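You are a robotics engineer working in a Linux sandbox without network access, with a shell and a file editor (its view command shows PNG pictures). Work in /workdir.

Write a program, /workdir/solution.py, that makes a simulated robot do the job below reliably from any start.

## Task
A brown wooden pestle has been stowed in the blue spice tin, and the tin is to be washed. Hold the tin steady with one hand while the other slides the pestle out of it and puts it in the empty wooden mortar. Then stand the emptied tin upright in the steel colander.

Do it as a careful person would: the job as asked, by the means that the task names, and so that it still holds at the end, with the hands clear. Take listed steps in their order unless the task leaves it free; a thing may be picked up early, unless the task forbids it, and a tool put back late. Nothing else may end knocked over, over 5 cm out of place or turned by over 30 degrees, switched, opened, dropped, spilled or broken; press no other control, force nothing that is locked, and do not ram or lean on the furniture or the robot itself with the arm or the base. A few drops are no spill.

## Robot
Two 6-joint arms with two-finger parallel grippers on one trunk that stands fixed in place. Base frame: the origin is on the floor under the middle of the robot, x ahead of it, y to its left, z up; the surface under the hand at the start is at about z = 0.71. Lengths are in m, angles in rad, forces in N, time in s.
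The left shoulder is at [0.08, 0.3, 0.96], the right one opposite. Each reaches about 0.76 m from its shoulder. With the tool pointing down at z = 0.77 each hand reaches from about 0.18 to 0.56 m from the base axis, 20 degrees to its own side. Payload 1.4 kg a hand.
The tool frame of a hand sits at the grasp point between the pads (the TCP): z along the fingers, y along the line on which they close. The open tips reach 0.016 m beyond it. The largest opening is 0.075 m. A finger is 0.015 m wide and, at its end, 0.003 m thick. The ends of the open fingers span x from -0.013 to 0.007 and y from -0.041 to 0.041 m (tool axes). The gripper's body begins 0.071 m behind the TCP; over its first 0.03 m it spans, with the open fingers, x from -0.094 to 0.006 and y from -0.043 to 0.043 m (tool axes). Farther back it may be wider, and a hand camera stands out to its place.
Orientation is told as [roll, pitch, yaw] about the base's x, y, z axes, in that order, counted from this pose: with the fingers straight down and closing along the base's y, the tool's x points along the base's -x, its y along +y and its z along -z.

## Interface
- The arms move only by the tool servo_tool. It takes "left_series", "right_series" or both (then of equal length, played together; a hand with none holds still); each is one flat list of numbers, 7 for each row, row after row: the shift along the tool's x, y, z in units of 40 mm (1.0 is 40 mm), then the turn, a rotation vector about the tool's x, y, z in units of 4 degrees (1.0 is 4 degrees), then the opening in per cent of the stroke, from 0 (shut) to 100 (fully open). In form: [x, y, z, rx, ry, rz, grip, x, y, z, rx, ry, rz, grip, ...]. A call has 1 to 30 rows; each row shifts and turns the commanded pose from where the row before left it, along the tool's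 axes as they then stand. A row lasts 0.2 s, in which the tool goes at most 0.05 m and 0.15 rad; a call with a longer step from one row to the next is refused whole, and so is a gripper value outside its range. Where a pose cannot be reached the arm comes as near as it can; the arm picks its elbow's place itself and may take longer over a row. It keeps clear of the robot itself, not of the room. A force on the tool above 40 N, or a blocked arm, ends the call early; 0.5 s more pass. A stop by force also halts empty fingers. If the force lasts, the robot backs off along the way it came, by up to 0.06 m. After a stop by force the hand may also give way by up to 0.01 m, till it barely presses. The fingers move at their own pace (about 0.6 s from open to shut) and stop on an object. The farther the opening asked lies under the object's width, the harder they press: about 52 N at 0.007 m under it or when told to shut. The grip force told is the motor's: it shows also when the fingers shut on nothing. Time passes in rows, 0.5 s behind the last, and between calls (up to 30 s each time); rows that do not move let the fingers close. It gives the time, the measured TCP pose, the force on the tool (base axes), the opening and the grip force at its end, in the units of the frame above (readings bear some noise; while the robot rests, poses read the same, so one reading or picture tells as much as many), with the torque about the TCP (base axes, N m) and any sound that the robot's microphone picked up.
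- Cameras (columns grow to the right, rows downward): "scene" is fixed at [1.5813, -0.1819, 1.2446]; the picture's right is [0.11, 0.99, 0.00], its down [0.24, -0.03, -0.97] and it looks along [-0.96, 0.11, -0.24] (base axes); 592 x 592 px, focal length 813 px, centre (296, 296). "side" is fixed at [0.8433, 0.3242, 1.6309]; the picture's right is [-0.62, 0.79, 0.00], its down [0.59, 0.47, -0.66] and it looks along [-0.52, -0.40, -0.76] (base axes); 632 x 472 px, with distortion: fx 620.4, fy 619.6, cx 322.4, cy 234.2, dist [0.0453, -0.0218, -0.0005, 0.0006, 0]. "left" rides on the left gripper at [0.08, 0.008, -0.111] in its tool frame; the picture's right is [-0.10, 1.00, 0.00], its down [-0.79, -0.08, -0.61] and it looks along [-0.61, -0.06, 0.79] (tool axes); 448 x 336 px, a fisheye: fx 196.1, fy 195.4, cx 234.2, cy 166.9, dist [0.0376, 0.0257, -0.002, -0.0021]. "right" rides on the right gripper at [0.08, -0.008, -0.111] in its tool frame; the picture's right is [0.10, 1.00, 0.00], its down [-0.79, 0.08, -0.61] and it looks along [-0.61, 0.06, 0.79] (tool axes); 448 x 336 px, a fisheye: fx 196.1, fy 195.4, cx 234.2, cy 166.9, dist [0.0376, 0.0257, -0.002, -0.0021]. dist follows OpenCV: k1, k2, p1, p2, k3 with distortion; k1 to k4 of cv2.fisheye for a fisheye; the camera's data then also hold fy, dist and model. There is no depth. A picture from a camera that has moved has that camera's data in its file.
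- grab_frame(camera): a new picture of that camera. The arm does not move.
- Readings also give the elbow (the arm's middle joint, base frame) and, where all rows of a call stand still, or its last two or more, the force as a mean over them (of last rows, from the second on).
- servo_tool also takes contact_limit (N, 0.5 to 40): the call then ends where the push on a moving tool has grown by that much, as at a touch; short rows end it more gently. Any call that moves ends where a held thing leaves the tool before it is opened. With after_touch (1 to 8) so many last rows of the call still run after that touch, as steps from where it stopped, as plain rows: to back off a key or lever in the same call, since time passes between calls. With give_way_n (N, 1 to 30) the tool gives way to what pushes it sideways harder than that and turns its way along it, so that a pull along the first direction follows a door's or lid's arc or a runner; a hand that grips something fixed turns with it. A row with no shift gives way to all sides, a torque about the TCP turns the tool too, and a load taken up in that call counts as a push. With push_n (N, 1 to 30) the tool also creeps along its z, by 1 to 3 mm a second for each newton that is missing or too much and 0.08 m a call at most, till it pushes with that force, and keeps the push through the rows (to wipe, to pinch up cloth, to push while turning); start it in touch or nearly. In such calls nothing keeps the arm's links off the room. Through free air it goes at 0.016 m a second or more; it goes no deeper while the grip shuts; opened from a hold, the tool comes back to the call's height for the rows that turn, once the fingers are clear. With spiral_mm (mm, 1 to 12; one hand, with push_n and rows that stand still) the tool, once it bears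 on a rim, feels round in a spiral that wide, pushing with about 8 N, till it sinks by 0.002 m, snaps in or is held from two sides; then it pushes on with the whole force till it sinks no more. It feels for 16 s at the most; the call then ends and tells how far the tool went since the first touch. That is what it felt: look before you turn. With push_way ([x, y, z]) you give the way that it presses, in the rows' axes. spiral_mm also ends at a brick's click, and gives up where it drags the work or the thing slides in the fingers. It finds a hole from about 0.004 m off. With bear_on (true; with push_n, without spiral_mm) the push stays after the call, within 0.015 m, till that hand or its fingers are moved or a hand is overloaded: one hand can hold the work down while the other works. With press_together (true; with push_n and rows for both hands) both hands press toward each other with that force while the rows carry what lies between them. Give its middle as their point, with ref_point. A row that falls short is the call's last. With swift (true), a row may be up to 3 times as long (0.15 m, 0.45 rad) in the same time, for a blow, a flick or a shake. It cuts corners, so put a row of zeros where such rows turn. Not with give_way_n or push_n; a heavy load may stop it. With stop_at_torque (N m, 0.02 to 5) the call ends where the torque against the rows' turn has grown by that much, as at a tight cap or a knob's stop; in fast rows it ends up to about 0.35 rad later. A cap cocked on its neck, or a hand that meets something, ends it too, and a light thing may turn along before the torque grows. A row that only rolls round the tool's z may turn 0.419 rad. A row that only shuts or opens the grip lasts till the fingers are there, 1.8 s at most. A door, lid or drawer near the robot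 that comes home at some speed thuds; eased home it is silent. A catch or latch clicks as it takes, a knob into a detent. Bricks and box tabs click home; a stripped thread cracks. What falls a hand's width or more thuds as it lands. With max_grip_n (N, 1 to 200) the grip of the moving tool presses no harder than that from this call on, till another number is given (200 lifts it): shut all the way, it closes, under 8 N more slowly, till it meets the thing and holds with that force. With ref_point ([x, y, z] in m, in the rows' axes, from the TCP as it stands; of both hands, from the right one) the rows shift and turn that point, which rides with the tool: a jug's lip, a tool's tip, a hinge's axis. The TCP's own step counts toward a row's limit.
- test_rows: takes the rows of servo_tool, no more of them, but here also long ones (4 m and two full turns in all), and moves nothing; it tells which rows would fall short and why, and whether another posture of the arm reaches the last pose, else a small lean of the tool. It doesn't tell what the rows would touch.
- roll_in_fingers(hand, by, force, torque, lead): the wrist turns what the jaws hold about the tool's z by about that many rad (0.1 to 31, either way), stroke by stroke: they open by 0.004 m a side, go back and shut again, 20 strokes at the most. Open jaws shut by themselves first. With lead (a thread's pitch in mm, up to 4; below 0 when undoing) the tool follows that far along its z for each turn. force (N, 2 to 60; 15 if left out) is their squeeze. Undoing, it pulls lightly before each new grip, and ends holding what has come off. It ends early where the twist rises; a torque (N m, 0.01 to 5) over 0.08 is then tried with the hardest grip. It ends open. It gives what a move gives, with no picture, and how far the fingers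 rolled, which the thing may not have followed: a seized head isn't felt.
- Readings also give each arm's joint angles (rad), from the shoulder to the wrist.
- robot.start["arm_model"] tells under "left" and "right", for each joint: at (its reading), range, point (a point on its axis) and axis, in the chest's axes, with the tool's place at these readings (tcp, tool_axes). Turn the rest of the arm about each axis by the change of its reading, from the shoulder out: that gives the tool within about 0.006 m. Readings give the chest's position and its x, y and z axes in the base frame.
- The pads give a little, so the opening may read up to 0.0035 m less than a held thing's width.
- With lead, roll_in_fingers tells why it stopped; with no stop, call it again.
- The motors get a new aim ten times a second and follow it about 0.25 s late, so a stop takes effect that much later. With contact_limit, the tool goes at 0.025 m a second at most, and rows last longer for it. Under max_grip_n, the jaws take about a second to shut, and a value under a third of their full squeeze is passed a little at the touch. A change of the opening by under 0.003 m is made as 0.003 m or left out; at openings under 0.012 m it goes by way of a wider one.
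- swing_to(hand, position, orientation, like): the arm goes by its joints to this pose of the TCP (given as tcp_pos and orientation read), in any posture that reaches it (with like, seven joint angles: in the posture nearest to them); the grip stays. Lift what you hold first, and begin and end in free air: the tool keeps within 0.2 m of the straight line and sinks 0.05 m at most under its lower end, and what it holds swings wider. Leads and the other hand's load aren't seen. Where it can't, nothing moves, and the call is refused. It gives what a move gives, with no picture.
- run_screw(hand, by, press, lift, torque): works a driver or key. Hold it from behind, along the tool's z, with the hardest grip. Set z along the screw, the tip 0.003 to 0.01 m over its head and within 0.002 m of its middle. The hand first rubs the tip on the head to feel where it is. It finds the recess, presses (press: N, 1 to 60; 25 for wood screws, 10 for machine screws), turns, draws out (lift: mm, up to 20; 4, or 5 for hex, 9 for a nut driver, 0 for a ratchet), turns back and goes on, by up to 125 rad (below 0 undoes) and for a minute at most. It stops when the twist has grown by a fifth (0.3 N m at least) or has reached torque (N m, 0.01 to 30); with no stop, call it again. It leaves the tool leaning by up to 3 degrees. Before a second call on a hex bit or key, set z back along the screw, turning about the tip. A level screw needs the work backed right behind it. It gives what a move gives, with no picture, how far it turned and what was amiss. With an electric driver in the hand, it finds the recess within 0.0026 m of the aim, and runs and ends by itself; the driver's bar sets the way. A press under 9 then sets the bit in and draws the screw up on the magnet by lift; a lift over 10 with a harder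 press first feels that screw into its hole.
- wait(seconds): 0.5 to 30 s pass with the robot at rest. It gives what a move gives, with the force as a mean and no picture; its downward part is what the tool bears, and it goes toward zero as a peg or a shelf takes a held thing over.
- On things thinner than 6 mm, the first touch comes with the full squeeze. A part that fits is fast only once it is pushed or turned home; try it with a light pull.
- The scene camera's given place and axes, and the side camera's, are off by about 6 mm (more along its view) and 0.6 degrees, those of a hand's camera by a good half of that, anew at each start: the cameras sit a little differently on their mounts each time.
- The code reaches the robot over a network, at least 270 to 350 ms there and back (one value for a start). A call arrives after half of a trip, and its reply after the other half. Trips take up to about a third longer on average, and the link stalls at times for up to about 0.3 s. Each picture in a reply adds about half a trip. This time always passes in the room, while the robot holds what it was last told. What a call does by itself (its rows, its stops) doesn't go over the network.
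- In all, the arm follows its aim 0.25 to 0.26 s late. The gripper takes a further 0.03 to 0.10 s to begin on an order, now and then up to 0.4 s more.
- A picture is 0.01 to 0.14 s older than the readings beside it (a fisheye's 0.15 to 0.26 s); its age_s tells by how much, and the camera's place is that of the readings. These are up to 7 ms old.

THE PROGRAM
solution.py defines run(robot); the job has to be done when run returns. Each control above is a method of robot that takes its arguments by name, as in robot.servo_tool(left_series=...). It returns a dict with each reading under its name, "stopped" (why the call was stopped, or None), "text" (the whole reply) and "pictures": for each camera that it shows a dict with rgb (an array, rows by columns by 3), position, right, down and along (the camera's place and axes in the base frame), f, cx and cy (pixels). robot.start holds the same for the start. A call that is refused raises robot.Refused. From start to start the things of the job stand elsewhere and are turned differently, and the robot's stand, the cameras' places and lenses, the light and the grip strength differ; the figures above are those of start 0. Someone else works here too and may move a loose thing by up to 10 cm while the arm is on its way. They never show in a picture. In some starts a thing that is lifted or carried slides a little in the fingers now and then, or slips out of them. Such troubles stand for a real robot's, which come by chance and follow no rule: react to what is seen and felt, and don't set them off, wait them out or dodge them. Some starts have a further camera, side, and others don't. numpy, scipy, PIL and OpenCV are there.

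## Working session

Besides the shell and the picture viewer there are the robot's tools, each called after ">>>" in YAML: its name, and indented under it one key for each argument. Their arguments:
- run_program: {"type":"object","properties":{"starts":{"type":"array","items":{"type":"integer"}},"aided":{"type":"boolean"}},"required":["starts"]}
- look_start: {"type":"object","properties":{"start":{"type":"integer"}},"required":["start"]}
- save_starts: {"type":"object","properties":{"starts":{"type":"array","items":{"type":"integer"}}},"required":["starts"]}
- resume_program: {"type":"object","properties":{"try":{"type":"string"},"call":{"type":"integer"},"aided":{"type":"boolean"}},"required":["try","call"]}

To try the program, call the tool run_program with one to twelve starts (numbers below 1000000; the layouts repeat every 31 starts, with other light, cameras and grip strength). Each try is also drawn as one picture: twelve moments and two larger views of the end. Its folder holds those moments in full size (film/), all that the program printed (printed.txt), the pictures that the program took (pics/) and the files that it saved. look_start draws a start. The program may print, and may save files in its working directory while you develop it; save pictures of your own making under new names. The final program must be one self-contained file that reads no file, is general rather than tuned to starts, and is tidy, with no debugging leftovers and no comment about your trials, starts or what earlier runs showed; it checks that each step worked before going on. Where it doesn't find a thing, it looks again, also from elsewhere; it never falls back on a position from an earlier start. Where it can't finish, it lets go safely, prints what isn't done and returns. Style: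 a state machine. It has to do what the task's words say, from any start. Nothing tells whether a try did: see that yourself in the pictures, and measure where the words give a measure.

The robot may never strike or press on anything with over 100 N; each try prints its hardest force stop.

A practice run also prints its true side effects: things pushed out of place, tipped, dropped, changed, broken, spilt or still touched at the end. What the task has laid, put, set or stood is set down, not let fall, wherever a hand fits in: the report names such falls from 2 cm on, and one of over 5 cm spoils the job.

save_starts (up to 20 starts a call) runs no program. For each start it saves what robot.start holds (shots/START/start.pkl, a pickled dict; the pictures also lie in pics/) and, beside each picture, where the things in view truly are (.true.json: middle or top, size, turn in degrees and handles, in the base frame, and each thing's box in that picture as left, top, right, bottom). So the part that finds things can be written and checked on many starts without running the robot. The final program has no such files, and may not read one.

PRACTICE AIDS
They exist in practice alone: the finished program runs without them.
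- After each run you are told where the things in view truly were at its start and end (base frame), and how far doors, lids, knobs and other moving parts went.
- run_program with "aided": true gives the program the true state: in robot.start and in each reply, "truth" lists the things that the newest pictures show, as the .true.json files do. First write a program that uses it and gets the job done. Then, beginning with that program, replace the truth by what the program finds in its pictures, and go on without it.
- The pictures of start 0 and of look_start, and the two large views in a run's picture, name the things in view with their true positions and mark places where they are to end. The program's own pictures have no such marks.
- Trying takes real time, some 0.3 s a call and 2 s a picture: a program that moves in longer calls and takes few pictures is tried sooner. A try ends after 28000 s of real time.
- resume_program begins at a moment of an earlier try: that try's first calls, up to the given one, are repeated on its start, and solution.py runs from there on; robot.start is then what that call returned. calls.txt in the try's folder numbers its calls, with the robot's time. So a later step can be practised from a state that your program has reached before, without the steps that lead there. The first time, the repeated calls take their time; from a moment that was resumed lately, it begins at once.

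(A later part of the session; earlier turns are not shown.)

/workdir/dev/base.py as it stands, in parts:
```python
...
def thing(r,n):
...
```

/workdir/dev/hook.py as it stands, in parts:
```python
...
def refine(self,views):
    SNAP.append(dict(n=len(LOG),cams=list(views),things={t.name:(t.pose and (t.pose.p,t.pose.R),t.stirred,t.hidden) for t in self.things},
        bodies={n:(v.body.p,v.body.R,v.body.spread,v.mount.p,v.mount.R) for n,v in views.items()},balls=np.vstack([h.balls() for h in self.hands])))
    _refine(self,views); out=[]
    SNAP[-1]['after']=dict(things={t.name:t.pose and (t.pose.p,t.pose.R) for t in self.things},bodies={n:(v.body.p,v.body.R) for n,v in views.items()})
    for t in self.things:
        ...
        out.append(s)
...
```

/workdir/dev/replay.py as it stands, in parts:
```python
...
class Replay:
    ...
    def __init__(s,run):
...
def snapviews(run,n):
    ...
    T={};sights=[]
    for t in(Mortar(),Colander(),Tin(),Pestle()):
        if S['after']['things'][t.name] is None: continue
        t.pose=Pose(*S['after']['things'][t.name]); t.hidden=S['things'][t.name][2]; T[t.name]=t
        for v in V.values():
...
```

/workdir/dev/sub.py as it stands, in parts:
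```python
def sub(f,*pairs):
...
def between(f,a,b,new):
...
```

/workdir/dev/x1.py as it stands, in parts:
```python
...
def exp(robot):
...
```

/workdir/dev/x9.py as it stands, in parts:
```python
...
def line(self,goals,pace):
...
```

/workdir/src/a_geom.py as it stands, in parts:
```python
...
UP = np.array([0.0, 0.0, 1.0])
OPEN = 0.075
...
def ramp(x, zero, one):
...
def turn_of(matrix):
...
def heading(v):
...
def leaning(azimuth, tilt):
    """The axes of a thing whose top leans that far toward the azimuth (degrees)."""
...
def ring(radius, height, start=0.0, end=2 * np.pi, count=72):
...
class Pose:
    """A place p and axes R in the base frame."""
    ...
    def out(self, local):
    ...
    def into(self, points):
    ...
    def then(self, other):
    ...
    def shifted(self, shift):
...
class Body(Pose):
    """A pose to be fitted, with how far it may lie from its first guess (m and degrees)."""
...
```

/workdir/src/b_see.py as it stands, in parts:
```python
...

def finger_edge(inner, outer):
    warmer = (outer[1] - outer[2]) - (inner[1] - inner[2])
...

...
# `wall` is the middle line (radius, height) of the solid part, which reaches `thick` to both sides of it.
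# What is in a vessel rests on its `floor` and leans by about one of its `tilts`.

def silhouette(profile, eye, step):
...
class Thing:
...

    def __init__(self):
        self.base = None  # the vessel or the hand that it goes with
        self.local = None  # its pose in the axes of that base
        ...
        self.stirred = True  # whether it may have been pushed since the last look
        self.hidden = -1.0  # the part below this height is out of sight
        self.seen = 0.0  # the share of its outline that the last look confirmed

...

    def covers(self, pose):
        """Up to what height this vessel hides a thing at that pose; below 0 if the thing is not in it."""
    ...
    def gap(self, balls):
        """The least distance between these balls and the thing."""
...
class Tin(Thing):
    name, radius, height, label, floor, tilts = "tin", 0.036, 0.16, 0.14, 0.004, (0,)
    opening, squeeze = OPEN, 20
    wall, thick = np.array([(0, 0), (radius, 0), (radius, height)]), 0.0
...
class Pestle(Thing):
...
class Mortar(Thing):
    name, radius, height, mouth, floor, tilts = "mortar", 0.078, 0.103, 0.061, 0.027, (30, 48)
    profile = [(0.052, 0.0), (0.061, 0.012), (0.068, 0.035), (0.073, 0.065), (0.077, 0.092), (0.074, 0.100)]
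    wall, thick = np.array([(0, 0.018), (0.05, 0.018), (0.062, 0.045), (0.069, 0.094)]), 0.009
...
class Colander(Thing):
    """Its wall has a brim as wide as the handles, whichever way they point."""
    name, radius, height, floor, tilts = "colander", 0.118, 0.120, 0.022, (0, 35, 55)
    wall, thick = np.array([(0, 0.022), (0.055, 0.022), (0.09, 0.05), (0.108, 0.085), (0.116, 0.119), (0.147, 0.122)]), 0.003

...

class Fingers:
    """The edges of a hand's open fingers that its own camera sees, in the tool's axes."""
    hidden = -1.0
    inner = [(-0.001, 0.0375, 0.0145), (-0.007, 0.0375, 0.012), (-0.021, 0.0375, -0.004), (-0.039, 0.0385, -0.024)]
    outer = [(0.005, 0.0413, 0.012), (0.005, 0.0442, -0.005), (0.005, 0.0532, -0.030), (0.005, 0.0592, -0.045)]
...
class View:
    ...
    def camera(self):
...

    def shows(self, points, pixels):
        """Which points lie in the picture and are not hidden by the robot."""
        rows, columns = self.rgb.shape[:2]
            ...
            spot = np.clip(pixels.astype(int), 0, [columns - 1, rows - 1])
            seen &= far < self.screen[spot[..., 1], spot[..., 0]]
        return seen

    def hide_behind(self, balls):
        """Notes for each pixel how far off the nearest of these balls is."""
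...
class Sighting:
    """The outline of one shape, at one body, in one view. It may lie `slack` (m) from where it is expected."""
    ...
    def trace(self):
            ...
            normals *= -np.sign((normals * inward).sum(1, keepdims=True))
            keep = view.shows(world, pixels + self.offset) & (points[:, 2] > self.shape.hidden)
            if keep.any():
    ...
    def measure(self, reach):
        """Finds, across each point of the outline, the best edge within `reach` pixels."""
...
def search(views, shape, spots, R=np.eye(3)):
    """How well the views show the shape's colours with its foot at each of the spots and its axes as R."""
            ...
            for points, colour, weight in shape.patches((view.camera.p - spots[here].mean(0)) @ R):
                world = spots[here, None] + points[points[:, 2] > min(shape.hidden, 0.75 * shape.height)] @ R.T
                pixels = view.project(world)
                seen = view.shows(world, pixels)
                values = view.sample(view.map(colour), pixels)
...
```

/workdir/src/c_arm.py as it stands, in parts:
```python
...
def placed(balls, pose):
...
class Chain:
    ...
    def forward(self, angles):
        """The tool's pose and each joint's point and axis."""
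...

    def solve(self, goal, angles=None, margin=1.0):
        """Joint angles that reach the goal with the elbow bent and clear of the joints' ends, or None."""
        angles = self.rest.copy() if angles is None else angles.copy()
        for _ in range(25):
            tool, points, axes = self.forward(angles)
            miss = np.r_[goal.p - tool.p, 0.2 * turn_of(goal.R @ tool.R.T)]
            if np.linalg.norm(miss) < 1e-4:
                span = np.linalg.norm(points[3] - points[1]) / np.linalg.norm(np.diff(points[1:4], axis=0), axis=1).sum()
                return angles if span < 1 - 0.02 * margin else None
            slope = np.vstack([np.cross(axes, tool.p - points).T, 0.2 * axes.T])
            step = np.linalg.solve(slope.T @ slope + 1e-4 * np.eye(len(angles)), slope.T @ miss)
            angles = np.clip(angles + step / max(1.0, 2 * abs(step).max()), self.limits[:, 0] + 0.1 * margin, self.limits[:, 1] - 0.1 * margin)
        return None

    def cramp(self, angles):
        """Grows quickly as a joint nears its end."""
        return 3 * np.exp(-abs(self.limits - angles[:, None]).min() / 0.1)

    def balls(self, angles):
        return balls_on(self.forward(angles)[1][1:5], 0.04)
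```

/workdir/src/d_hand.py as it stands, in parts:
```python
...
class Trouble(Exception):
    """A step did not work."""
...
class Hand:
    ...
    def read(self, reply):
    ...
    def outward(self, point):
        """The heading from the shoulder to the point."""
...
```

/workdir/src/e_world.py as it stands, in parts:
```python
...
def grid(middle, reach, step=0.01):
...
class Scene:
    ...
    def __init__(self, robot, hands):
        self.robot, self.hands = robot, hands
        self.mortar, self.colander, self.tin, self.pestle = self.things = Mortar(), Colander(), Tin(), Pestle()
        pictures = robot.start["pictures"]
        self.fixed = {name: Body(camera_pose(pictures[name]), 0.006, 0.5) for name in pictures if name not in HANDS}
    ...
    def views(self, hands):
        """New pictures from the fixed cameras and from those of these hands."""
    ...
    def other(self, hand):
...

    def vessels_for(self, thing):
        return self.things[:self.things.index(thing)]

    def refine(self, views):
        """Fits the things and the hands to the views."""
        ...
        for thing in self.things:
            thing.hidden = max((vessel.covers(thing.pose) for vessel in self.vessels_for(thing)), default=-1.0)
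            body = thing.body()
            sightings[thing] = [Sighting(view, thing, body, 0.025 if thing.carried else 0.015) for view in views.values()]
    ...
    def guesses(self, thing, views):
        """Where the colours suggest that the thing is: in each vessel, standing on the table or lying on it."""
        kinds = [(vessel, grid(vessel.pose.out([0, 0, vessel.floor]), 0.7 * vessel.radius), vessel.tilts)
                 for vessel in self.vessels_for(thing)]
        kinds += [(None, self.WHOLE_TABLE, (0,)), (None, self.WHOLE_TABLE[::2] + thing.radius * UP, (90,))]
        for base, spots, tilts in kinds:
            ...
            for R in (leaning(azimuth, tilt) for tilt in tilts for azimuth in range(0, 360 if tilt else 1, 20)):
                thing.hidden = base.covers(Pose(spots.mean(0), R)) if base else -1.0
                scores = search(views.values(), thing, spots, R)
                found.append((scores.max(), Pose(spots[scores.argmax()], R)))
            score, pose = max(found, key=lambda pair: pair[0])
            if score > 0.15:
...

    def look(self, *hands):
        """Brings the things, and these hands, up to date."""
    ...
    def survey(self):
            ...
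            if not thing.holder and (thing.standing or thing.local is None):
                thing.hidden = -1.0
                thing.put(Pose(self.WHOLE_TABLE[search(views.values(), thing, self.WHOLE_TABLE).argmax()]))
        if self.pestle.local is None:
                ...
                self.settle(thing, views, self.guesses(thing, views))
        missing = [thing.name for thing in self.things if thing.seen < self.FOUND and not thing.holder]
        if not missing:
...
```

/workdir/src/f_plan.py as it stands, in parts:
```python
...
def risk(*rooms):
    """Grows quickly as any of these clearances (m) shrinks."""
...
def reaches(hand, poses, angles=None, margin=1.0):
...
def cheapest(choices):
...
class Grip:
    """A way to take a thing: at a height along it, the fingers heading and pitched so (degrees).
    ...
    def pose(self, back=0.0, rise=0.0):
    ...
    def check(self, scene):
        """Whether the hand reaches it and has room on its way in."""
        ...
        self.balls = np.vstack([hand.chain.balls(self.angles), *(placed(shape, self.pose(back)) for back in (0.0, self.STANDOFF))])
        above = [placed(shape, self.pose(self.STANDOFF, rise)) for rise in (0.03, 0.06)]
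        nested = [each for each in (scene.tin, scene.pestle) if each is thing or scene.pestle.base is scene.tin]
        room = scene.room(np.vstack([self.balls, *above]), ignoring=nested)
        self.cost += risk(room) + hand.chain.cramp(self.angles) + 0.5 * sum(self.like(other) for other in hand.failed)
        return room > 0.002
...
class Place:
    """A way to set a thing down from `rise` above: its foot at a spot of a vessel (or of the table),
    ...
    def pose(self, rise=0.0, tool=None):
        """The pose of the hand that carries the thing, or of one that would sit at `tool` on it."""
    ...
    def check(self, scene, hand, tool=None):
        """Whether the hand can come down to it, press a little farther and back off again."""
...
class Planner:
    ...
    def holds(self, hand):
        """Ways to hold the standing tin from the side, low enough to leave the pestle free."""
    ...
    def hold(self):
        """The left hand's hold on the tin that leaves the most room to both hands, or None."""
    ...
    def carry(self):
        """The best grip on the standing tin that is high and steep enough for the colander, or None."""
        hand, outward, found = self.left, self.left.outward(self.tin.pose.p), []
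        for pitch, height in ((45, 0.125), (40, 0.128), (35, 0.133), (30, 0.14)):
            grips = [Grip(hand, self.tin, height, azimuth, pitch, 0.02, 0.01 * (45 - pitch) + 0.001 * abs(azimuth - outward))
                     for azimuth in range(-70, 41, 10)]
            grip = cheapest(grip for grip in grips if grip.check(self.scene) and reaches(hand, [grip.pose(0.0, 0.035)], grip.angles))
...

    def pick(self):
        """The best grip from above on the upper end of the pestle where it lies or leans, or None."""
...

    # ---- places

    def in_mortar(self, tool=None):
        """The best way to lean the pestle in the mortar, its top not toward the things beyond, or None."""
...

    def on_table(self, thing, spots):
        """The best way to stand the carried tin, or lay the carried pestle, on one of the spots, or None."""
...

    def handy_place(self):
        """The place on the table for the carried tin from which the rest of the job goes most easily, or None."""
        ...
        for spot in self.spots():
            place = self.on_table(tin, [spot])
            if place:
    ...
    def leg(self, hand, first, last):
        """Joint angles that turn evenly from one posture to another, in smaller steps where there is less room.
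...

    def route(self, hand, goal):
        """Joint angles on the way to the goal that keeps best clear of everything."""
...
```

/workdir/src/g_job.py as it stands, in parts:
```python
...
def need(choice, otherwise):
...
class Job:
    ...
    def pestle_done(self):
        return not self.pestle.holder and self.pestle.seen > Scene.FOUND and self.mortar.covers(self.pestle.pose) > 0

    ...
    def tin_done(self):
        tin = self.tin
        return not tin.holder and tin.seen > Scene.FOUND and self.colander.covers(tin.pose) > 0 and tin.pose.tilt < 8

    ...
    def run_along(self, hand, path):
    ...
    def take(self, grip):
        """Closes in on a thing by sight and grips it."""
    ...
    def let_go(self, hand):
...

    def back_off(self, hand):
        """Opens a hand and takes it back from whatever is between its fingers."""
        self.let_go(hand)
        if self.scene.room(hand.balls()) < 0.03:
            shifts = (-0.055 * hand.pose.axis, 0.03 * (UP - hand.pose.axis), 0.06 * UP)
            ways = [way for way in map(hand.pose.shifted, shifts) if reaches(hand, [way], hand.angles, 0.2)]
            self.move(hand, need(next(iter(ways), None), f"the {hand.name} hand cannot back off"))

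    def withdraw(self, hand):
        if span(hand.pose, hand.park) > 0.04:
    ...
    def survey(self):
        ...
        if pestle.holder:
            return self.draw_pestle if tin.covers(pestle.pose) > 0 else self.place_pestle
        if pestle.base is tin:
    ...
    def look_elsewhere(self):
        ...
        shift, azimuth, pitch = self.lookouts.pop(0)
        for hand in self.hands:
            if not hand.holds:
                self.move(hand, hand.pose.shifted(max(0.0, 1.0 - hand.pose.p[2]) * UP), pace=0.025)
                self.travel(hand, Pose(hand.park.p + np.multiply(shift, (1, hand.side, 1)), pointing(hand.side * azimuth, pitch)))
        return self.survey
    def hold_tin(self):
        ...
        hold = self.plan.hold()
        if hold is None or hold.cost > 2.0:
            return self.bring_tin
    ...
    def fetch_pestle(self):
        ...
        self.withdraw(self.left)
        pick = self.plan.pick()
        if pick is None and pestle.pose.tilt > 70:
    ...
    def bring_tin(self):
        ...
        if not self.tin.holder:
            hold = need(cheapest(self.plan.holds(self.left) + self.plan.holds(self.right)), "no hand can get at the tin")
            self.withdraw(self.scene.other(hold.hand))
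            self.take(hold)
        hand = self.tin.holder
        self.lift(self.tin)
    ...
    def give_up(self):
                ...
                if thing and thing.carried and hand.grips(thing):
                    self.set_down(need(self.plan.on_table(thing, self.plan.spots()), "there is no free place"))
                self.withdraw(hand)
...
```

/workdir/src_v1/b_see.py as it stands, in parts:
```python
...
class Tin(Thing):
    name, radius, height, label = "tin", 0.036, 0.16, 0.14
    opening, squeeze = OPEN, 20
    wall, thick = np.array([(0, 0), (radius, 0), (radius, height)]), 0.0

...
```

View /workdir/dev/m1.png

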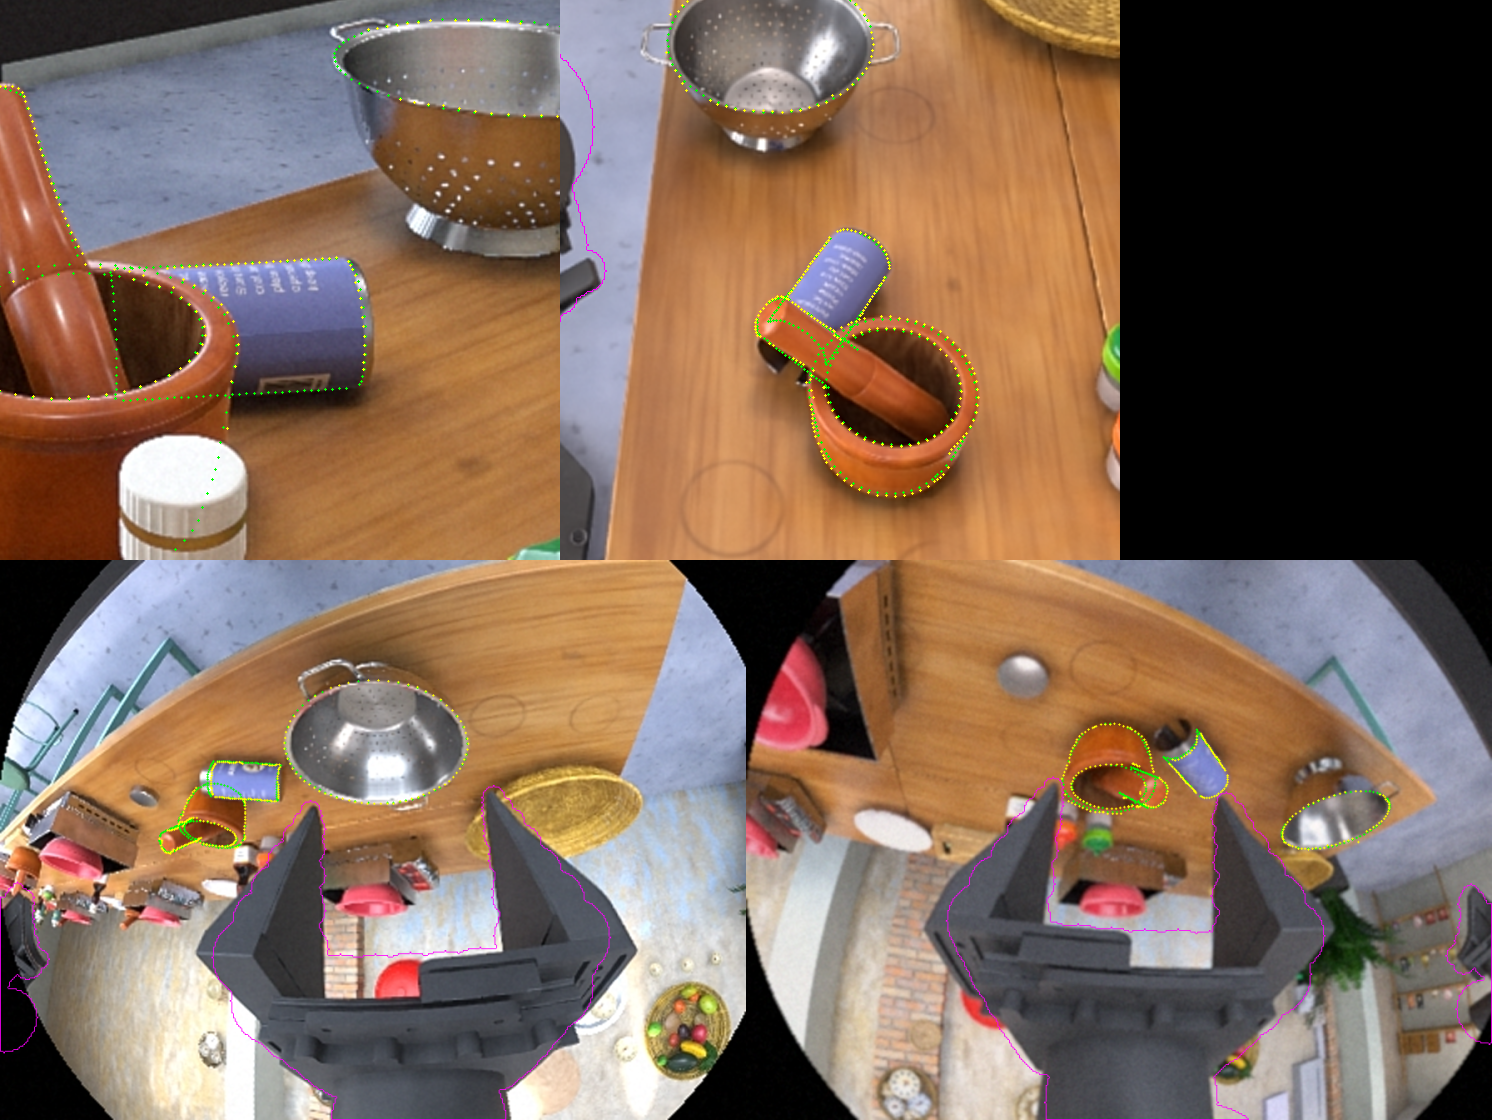

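```bash
cd /workdir/dev; python - <<'E'
from sub import *
# ---- seeing
sub('b_see.py',
('''def finger_edge(''','''def any_edge(inner, outer):
    return ramp(sum(abs(a - b) for a, b in zip(inner, outer)), 0.25, 0.7)


def finger_edge('''),
('''# What is in a vessel rests on its `floor` and leans by about one of its `tilts`.
''','''# What is in a vessel rests on its `floor`, leans by about one of its `tilts` and shows through its `window`.
'''),
('''    def __init__(self):
        self.base = None''','''    def __init__(self, *vessels):
        self.vessels = vessels  # those that it fits into
        self.base = None'''),
('''        self.hidden = -1.0  # the part below this height is out of sight
''',''),
('''    name, radius, height, label, floor, tilts = "tin", 0.036, 0.16, 0.14, 0.004, (0,)
''','''    name, radius, height, label = "tin", 0.036, 0.16, 0.14
    floor, tilts, window = 0.004, (0,), 0.0
'''),
('''    name, radius, height, mouth, floor, tilts = "mortar", 0.078, 0.103, 0.061, 0.027, (30, 48)
''','''    name, radius, height, mouth = "mortar", 0.078, 0.103, 0.061
    floor, tilts, window = 0.027, (30, 48), 0.0
'''),
('''    name, radius, height, floor, tilts = "colander", 0.118, 0.120, 0.022, (0, 35, 55)
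''','''    name, radius, height = "colander", 0.118, 0.120
    floor, tilts, window = 0.022, (0, 35, 55, 75), 0.108
'''),
('''class Fingers:
    """The edges of a hand's open fingers that its own camera sees, in the tool's axes."""
    hidden = -1.0
''','''class Mouth:
    """The bare band round the tin's open end, in the tin's axes."""
    vessels = ()

    def outlines(self, eye):
        return [(ring(Tin.radius, Tin.height, count=40), np.array([0, 0, Tin.height - 0.01]), any_edge)]


class Fingers:
    """The edges of a hand's open fingers that its own camera sees, in the tool's axes."""
    vessels = ()
'''),
('''    def shows(self, points, pixels):
        """Which points lie in the picture and are not hidden by the robot."""''','''    def shows(self, points, pixels, vessels):
        """Which points lie in the picture and are hidden neither by the robot nor in these vessels."""'''),
('''            seen &= far < self.screen[spot[..., 1], spot[..., 0]]
''','''            seen &= far < self.screen[spot[..., 1], spot[..., 0]]
        for vessel in vessels:
            seen &= ~vessel.hides(points, self.camera.p)
'''),
('view.shows(world, pixels + self.offset) & (points[:, 2] > self.shape.hidden)','view.shows(world, pixels + self.offset, self.shape.vessels)'),
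('points[points[:, 2] > min(shape.hidden, 0.75 * shape.height)] @ R.T','points @ R.T'),
('seen = view.shows(world, pixels)','seen = view.shows(world, pixels, shape.vessels)'))
between('b_see.py','    def covers(self','    def balls(self','''    def contains(self, thing):
        """Whether the thing's foot is in this vessel, with its top uppermost."""
        foot = self.pose.into(thing.pose.p)
        return np.hypot(foot[0], foot[1]) < self.radius and 0.0 < foot[2] + 0.01 < self.height + 0.02 and thing.pose.tilt < 75

    def hides(self, points, eye):
        """Which points lie in this vessel where the eye does not see them through its window."""
        points, eye = self.pose.into(points), self.pose.into(eye)
        inside = (np.hypot(points[..., 0], points[..., 1]) < self.radius) & (points[..., 2] < self.height + 0.01)
        part = (self.height - points[..., 2]) / np.maximum(eye[2] - points[..., 2], 1e-3)
        crossing = points + part[..., None] * (eye - points)
        return inside & (np.hypot(crossing[..., 0], crossing[..., 1]) >= self.window)

    def off_axis(self, point):
        """How far the point lies from the thing's middle line."""
        local = self.pose.into(point)
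        return np.linalg.norm(local - np.clip(local[2], 0.0, self.height) * UP)

''')
sub('e_world.py',
('''        self.mortar, self.colander, self.tin, self.pestle = self.things = Mortar(), Colander(), Tin(), Pestle()
''','''        self.mortar, self.colander = Mortar(), Colander()
        self.tin = Tin(self.mortar, self.colander)
        self.pestle = Pestle(self.tin, self.mortar, self.colander)
        self.things = self.mortar, self.colander, self.tin, self.pestle
'''),
('''    def vessels_for(self, thing):
        return self.things[:self.things.index(thing)]

''',''),
('''            thing.hidden = max((vessel.covers(thing.pose) for vessel in self.vessels_for(thing)), default=-1.0)
''',''),
('''                thing.hidden = -1.0
''',''),
('''                thing.hidden = base.covers(Pose(spots.mean(0), R)) if base else -1.0
''',''),
('''        kinds = [(vessel, grid(vessel.pose.out([0, 0, vessel.floor]), 0.7 * vessel.radius), vessel.tilts)
                 for vessel in self.vessels_for(thing)]
''','''        kinds = [(vessel, grid(vessel.pose.out([0, 0, vessel.floor]), 0.7 * vessel.radius), vessel.tilts) for vessel in thing.vessels]
'''),
('''                scores = search(views.values(), thing, spots, R)
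                found.append((scores.max(), Pose(spots[scores.argmax()], R)))
''','''                feet = spots + thing.radius * np.hypot(R[0, 2], R[1, 2]) * UP
                scores = search(views.values(), thing, feet, R)
                found.append((scores.max(), Pose(feet[scores.argmax()], R)))
'''),
('(None, self.WHOLE_TABLE[::2] + thing.radius * UP, (90,))','(None, self.WHOLE_TABLE[::2], (90,))'),
('''    def look(self, *hands):''','''    def turn_mouth_right(self, views):
        """The tin's label looks the same either way round; the open end is the one with the bare band."""
        def support(pose):
            sightings = [Sighting(view, Mouth(), Body(pose, 0, 0), 0.0) for view in views.values()]
            for sighting in sightings:
                sighting.measure(2)
            return sum(sighting.weights.sum() for sighting in sightings if sighting.count)

        tin = self.tin
        tin.pose = max(tin.pose, tin.pose.then(Pose((tin.label + 0.003) * UP, leaning(0, 180))), key=support)

    def look(self, *hands):'''),
('''        missing = [thing.name''','''        if self.tin.pose.tilt > 20 and not self.tin.holder:
            self.turn_mouth_right(views)
        missing = [thing.name'''))
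# ---- arm
between('c_arm.py','    def solve(self','    def balls(self, angles','''    def solve(self, goal, angles=None, margin=1.0):
        """Joint angles that reach the goal with the elbow bent and clear of the joints' ends, or None."""
        angles = self.rest.copy() if angles is None else angles.copy()
        for _ in range(25):
            tool, points, axes = self.forward(angles)
            miss = np.r_[goal.p - tool.p, 0.2 * turn_of(goal.R @ tool.R.T)]
            if np.linalg.norm(miss) < 1e-4:
                return angles if self.bend(points) > 0.02 * margin else None
            slope = np.vstack([np.cross(axes, tool.p - points).T, 0.2 * axes.T])
            step = np.linalg.solve(slope.T @ slope + 1e-4 * np.eye(len(angles)), slope.T @ miss)
            angles = np.clip(angles + step / max(1.0, 2 * abs(step).max()), *(self.limits + np.multiply(margin, (0.1, -0.1))).T)
        return None

    @staticmethod
    def bend(points):
        """The share by which the arm, with its joints at these points, is shorter than when stretched."""
        return 1 - np.linalg.norm(points[3] - points[1]) / np.linalg.norm(np.diff(points[1:4], axis=0), axis=1).sum()

    def cramp(self, angles):
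        """Grows quickly as a joint nears its end or the arm its full stretch."""
        return 3 * np.exp(-abs(self.limits - angles[:, None]).min() / 0.1) + 2 * np.exp(-self.bend(self.forward(angles)[1]) / 0.015)

''')
# ---- planning
sub('f_plan.py',
('''        above = [placed(shape, self.pose(self.STANDOFF, rise)) for rise in (0.03, 0.06)]
''','''        above = [placed(shape, self.pose(self.STANDOFF, rise)) for rise in np.arange(0.02, max(0.06, self.perch) + 0.01, 0.02)]
'''),
('''        self.cost += risk(room) + hand''','''        if thing.gap(placed(shape[shape[:, 2] < -0.07], self.pose())) < 0.005:
            return False
        self.cost += risk(room) + hand'''))
between('f_plan.py','    def pick(self','    # ---- places','''    def pick(self, thing, hands, heights, place_for):
        """The best grip from above on a thing that lies or leans, of those with which it can be set down, or None."""
        grips = [Grip(hand, thing, height, heading(thing.pose.axis) + turned, pitch, 0.04, 0.05 * rank)
                 for hand in hands for rank, height in enumerate(heights) for turned in (0, 180) for pitch in range(30, 136, 10)]
        for grip in sorted((grip for grip in grips if grip.check(self.scene)), key=lambda grip: grip.cost):
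            place = reaches(grip.hand, [grip.pose(0.0, 0.035)], grip.angles) and place_for(grip)
            if place and place.cost < 1.5:
                return grip
        return None

    def pick_pestle(self):
        return self.pick(self.pestle, [self.right], (0.185, 0.16, 0.135), lambda grip: self.in_mortar(grip.tool))

    def pick_tin(self):
        if self.tin.standing:
            return cheapest(self.holds(self.left) + self.holds(self.right))
        return self.pick(self.tin, self.scene.hands, (0.1, 0.12, 0.08, 0.135, 0.05),
                         lambda grip: self.on_table(self.tin, self.spots()[:3], grip.hand, grip.tool))

''')
between('f_plan.py','    def on_table(self','    def handy_place','''    def on_table(self, thing, spots, hand, tool=None):
        """The best way to stand the tin, or lay the pestle, on one of the spots, or None."""
        tilt, height, sides = (75, thing.radius, range(0, 360, 90)) if thing is self.pestle else (0, 0.0, [0])
        places = [Place(thing, None, spot + height * UP, leaning(azimuth + side, tilt), azimuth, 0.04)
                  for spot in spots for azimuth in range(-135, 136, 15) for side in sides]
        return cheapest(place for place in places if place.check(self.scene, hand, tool))

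''')
sub('f_plan.py',('place = self.on_table(tin, [spot])','place = self.on_table(tin, [spot], tin.holder)'),
('''    def route(self, hand, goal):''','''    def way_back(self, hand):
        """The way of an open hand off the thing between its fingers: along them, unless that is tighter than upward."""
        ways = []
        for rank, shift in enumerate((-0.055 * hand.pose.axis, 0.04 * (UP - hand.pose.axis), 0.06 * UP)):
            angles = hand.solve(hand.pose.shifted(shift), hand.angles, 0.2)
            if angles is not None:
                path, cost, _ = self.leg(hand, hand.angles, angles)
                ways.append((cost * 2 ** rank, path[1:]))
        if not ways:
            raise Trouble(f"the {hand.name} hand cannot back off")
        return min(ways, key=lambda way: way[0])[1]

    def route(self, hand, goal):'''),
('''        hand, outward, found = self.left, self.left.outward(self.tin.pose.p), []
''','''        hand, outward, found = self.left, self.left.outward(self.tin.pose.p), []
        if self.tin.pose.tilt > 20:
            return None
'''))
between('g_job.py','    def back_off(self','    def withdraw','''    def back_off(self, hand):
        """Opens a hand and takes it back from whatever is between its fingers."""
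        self.let_go(hand)
        if min(thing.off_axis(hand.pose.p) for thing in (self.tin, self.pestle)) < 0.035:
            self.run_along(hand, self.plan.way_back(hand))

''')
sub('g_job.py',('self.mortar.covers(self.pestle.pose) > 0','self.mortar.contains(self.pestle)'),('self.colander.covers(tin.pose) > 0','self.colander.contains(tin)'),
('tin.covers(pestle.pose) > 0','tin.contains(pestle)'),('self.plan.pick()','self.plan.pick_pestle()'),
('hold is None or hold.cost > 2.0','hold is None or hold.cost > 2.5'),
('self.plan.on_table(thing, self.plan.spots())','self.plan.on_table(thing, self.plan.spots(), hand)'),
('''            hold = need(cheapest(self.plan.holds(self.left) + self.plan.holds(self.right)), "no hand can get at the tin")
            self.withdraw(self.scene.other(hold.hand))
            self.take(hold)
''','''            for hand in self.hands:
                self.withdraw(hand)
            self.take(need(self.plan.pick_tin(), "no hand can get at the tin"))
'''))
sub('b_see.py',('opening, squeeze = OPEN, 20','opening, squeeze = OPEN, 40'))
s=open('hook.py').read().replace("t.stirred,t.hidden)","t.stirred,t.base and t.base.name)"); open('hook.py','w').write(s)
s=open('replay.py').read()
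s=s.replace("    for t in(Mortar(),Colander(),Tin(),Pestle()):","    m,c=Mortar(),Colander(); ti=Tin(m,c)\n    for t in(m,c,ti,Pestle(ti,m,c)):").replace(" t.hidden=S['things'][t.name][2];","")
open('replay.py','w').write(s)
E
export OMP_NUM_THREADS=1; (python plan1.py $(seq 0 2 30) > /tmp/a.txt & python plan1.py $(seq 1 2 30) > /tmp/b.txt; wait); sort -n /tmp/a.txt /tmp/b.txt | sed 's/ mortar ([^)]*)//'
```

```text
0 [] [0.65, 0.66, 0.46, 0.72] hold 5 0.09 1.12 pull 50 45 0.02 10 carry (0, 45, '0.15') t 1.8 5.0 1.0
1 [] [0.66, 0.6, 0.63, 0.73] hold -10 0.09 1.53 pull 60 25 0.02 7 carry (-10, 40, '0.49') t 1.9 3.0 1.0
2 [] [0.67, 0.77, 0.66, 0.55] hold 10 0.09 1.12 pull 70 45 0.02 9 carry (-30, 45, '0.10') t 1.9 7.1 0.5
3 [] [0.66, 0.77, 0.52, 0.78] hold 0 0.09 1.52 pull 50 40 0.02 9 carry (-20, 35, '0.61') t 1.9 4.0 0.8
4 [] [0.78, 0.74, 0.54, 0.78] hold 5 0.09 1.06 pull 50 45 0.02 11 carry (-10, 45, '0.12') t 1.9 5.9 0.9
5 [] [0.55, 0.6, 0.51, 0.81] hold 0 0.09 1.34 pull 50 40 0.02 10 carry (-10, 45, '0.17') t 2.0 4.5 0.9
6 [] [0.75, 0.77, 0.63, 0.64] hold -5 0.09 1.08 pull 50 45 0.02 10 carry (-40, 45, '0.11') t 1.9 6.9 0.5
7 [] [0.72, 0.6, 0.58, 0.79] hold -15 0.09 1.21 pull 30 45 0.02 10 carry (-30, 45, '0.16') t 1.8 7.2 0.9
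8 [] [0.67, 0.72, 0.6, 0.59] hold 0 0.09 1.68 pull 40 45 0.02 11 carry (-20, 30, '1.42') t 2.0 3.3 0.5
9 [] [0.61, 0.65, 0.59, 0.8] hold -15 0.09 1.54 pull 50 25 0.02 6 carry (-20, 35, '0.63') t 1.9 3.0 0.7
10 [] [0.59, 0.69, 0.47, 0.63] hold -5 0.09 1.28 pull 50 45 0.02 9 carry (-20, 45, '0.16') t 1.8 5.2 0.4
11 [] [0.74, 0.75, 0.51, 0.74] hold 25 0.09 1.25 pull 70 45 0.02 11 carry (-60, 45, '0.17') t 2.0 4.2 0.9
12 [] [0.72, 0.69, 0.47, 0.81] hold -65 0.1 0.78 pull 80 25 0.032 8 carry (-30, 45, '0.08') t 1.6 6.7 0.7
13 [] [0.62, 0.61, 0.43, 0.72] hold 5 0.09 1.07 pull 50 45 0.02 11 carry (-10, 45, '0.11') t 1.7 5.4 0.7
14 [] [0.6, 0.59, 0.53, 0.69] hold 5 0.09 1.01 pull 50 45 0.02 12 carry (-20, 45, '0.15') t 1.5 5.4 0.7
15 [] [0.69, 0.52, 0.5, 0.68] hold 15 0.09 1.00 pull 60 45 0.02 12 carry (-70, 45, '0.23') t 1.5 4.9 0.4
16 [] [0.77, 0.79, 0.58, 0.81] hold -30 0.115 4.21 no pull
17 [] [0.72, 0.63, 0.33, 0.79] hold 5 0.09 1.05 pull 50 45 0.02 11 carry (-10, 45, '0.12') t 1.5 5.9 0.7
18 [] [0.66, 0.65, 0.51, 0.69] hold -65 0.09 0.70 pull 80 30 0.032 9 carry (-30, 45, '0.11') t 1.8 8.0 0.8
19 [] [0.54, 0.58, 0.36, 0.62] hold 5 0.09 0.99 pull 50 45 0.02 12 carry (-20, 45, '0.16') t 1.6 5.6 0.8
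20 [] [0.79, 0.55, 0.59, 0.7] hold -15 0.09 1.03 pull 30 45 0.02 12 carry (-30, 45, '0.08') t 1.8 6.9 0.7
21 [] [0.59, 0.67, 0.6, 0.72] hold -35 0.09 1.17 pull 10 45 0.02 10 carry None t 1.8 3.3 0.9
22 [] [0.7, 0.53, 0.58, 0.77] hold -25 0.09 1.11 pull 20 45 0.02 11 carry (-30, 30, '0.89') t 1.7 5.0 0.8
23 [] [0.81, 0.59, 0.51, 0.75] hold 5 0.09 1.09 pull 50 45 0.02 11 carry (-20, 45, '0.16') t 1.8 4.8 0.8
24 [] [0.72, 0.66, 0.63, 0.7] hold 5 0.09 1.05 pull 50 45 0.02 11 carry (-30, 45, '0.09') t 1.7 6.3 0.7
25 [] [0.73, 0.64, 0.56, 0.73] hold -55 0.1 0.65 pull 90 25 0.032 8 carry (-30, 45, '0.08') t 1.9 8.9 0.7
26 [] [0.69, 0.63, 0.59, 0.76] hold 5 0.09 1.11 pull 50 45 0.02 11 carry (-30, 45, '0.17') t 1.6 6.1 0.9
27 [] [0.7, 0.8, 0.64, 0.7] hold 5 0.09 1.08 pull 50 45 0.02 11 carry (-30, 45, '0.10') t 1.7 6.4 0.8
28 [] [0.53, 0.62, 0.61, 0.79] hold 10 0.09 1.21 pull 70 45 0.02 9 carry (-20, 40, '0.35') t 1.8 5.0 0.5
29 [] [0.56, 0.63, 0.52, 0.77] hold -25 0.09 1.09 pull 30 45 0.02 10 carry (-30, 45, '0.27') t 1.8 5.8 0.9
30 [] [0.56, 0.56, 0.52, 0.74] hold 5 0.09 1.02 pull 50 45 0.02 11 carry (-30, 45, '0.09') t 1.8 6.7 0.8
```

```bash
cd /workdir; wc -l src/*.py; cat dev/b.sh dev/build.sh; ls runs | tail -30
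```

```text
  106 src/a_geom.py
  415 src/b_see.py
   78 src/c_arm.py
  114 src/d_hand.py
  152 src/e_world.py
  293 src/f_plan.py
  264 src/g_job.py
    4 src/z_run.py
 1426 total
#!/bin/bash
cd /workdir; cat src/[a-y]_*.py dev/spy.py dev/hook.py "$@" > solution.py
#!/bin/bash
cd /workdir; cat src/[a-y]_*.py "$@" > solution.py
009_start1
009_start10
009_start15
009_start2
009_start6
010_start11
010_start12
010_start13
010_start14
010_start17
010_start2
010_start3
010_start4
010_start5
010_start6
010_start7
010_start9
011_start0
012_start11
012_start13
012_start16
012_start17
012_start2
012_start21
012_start22
012_start4
012_start5
012_start7
012_start8
012_start9
```

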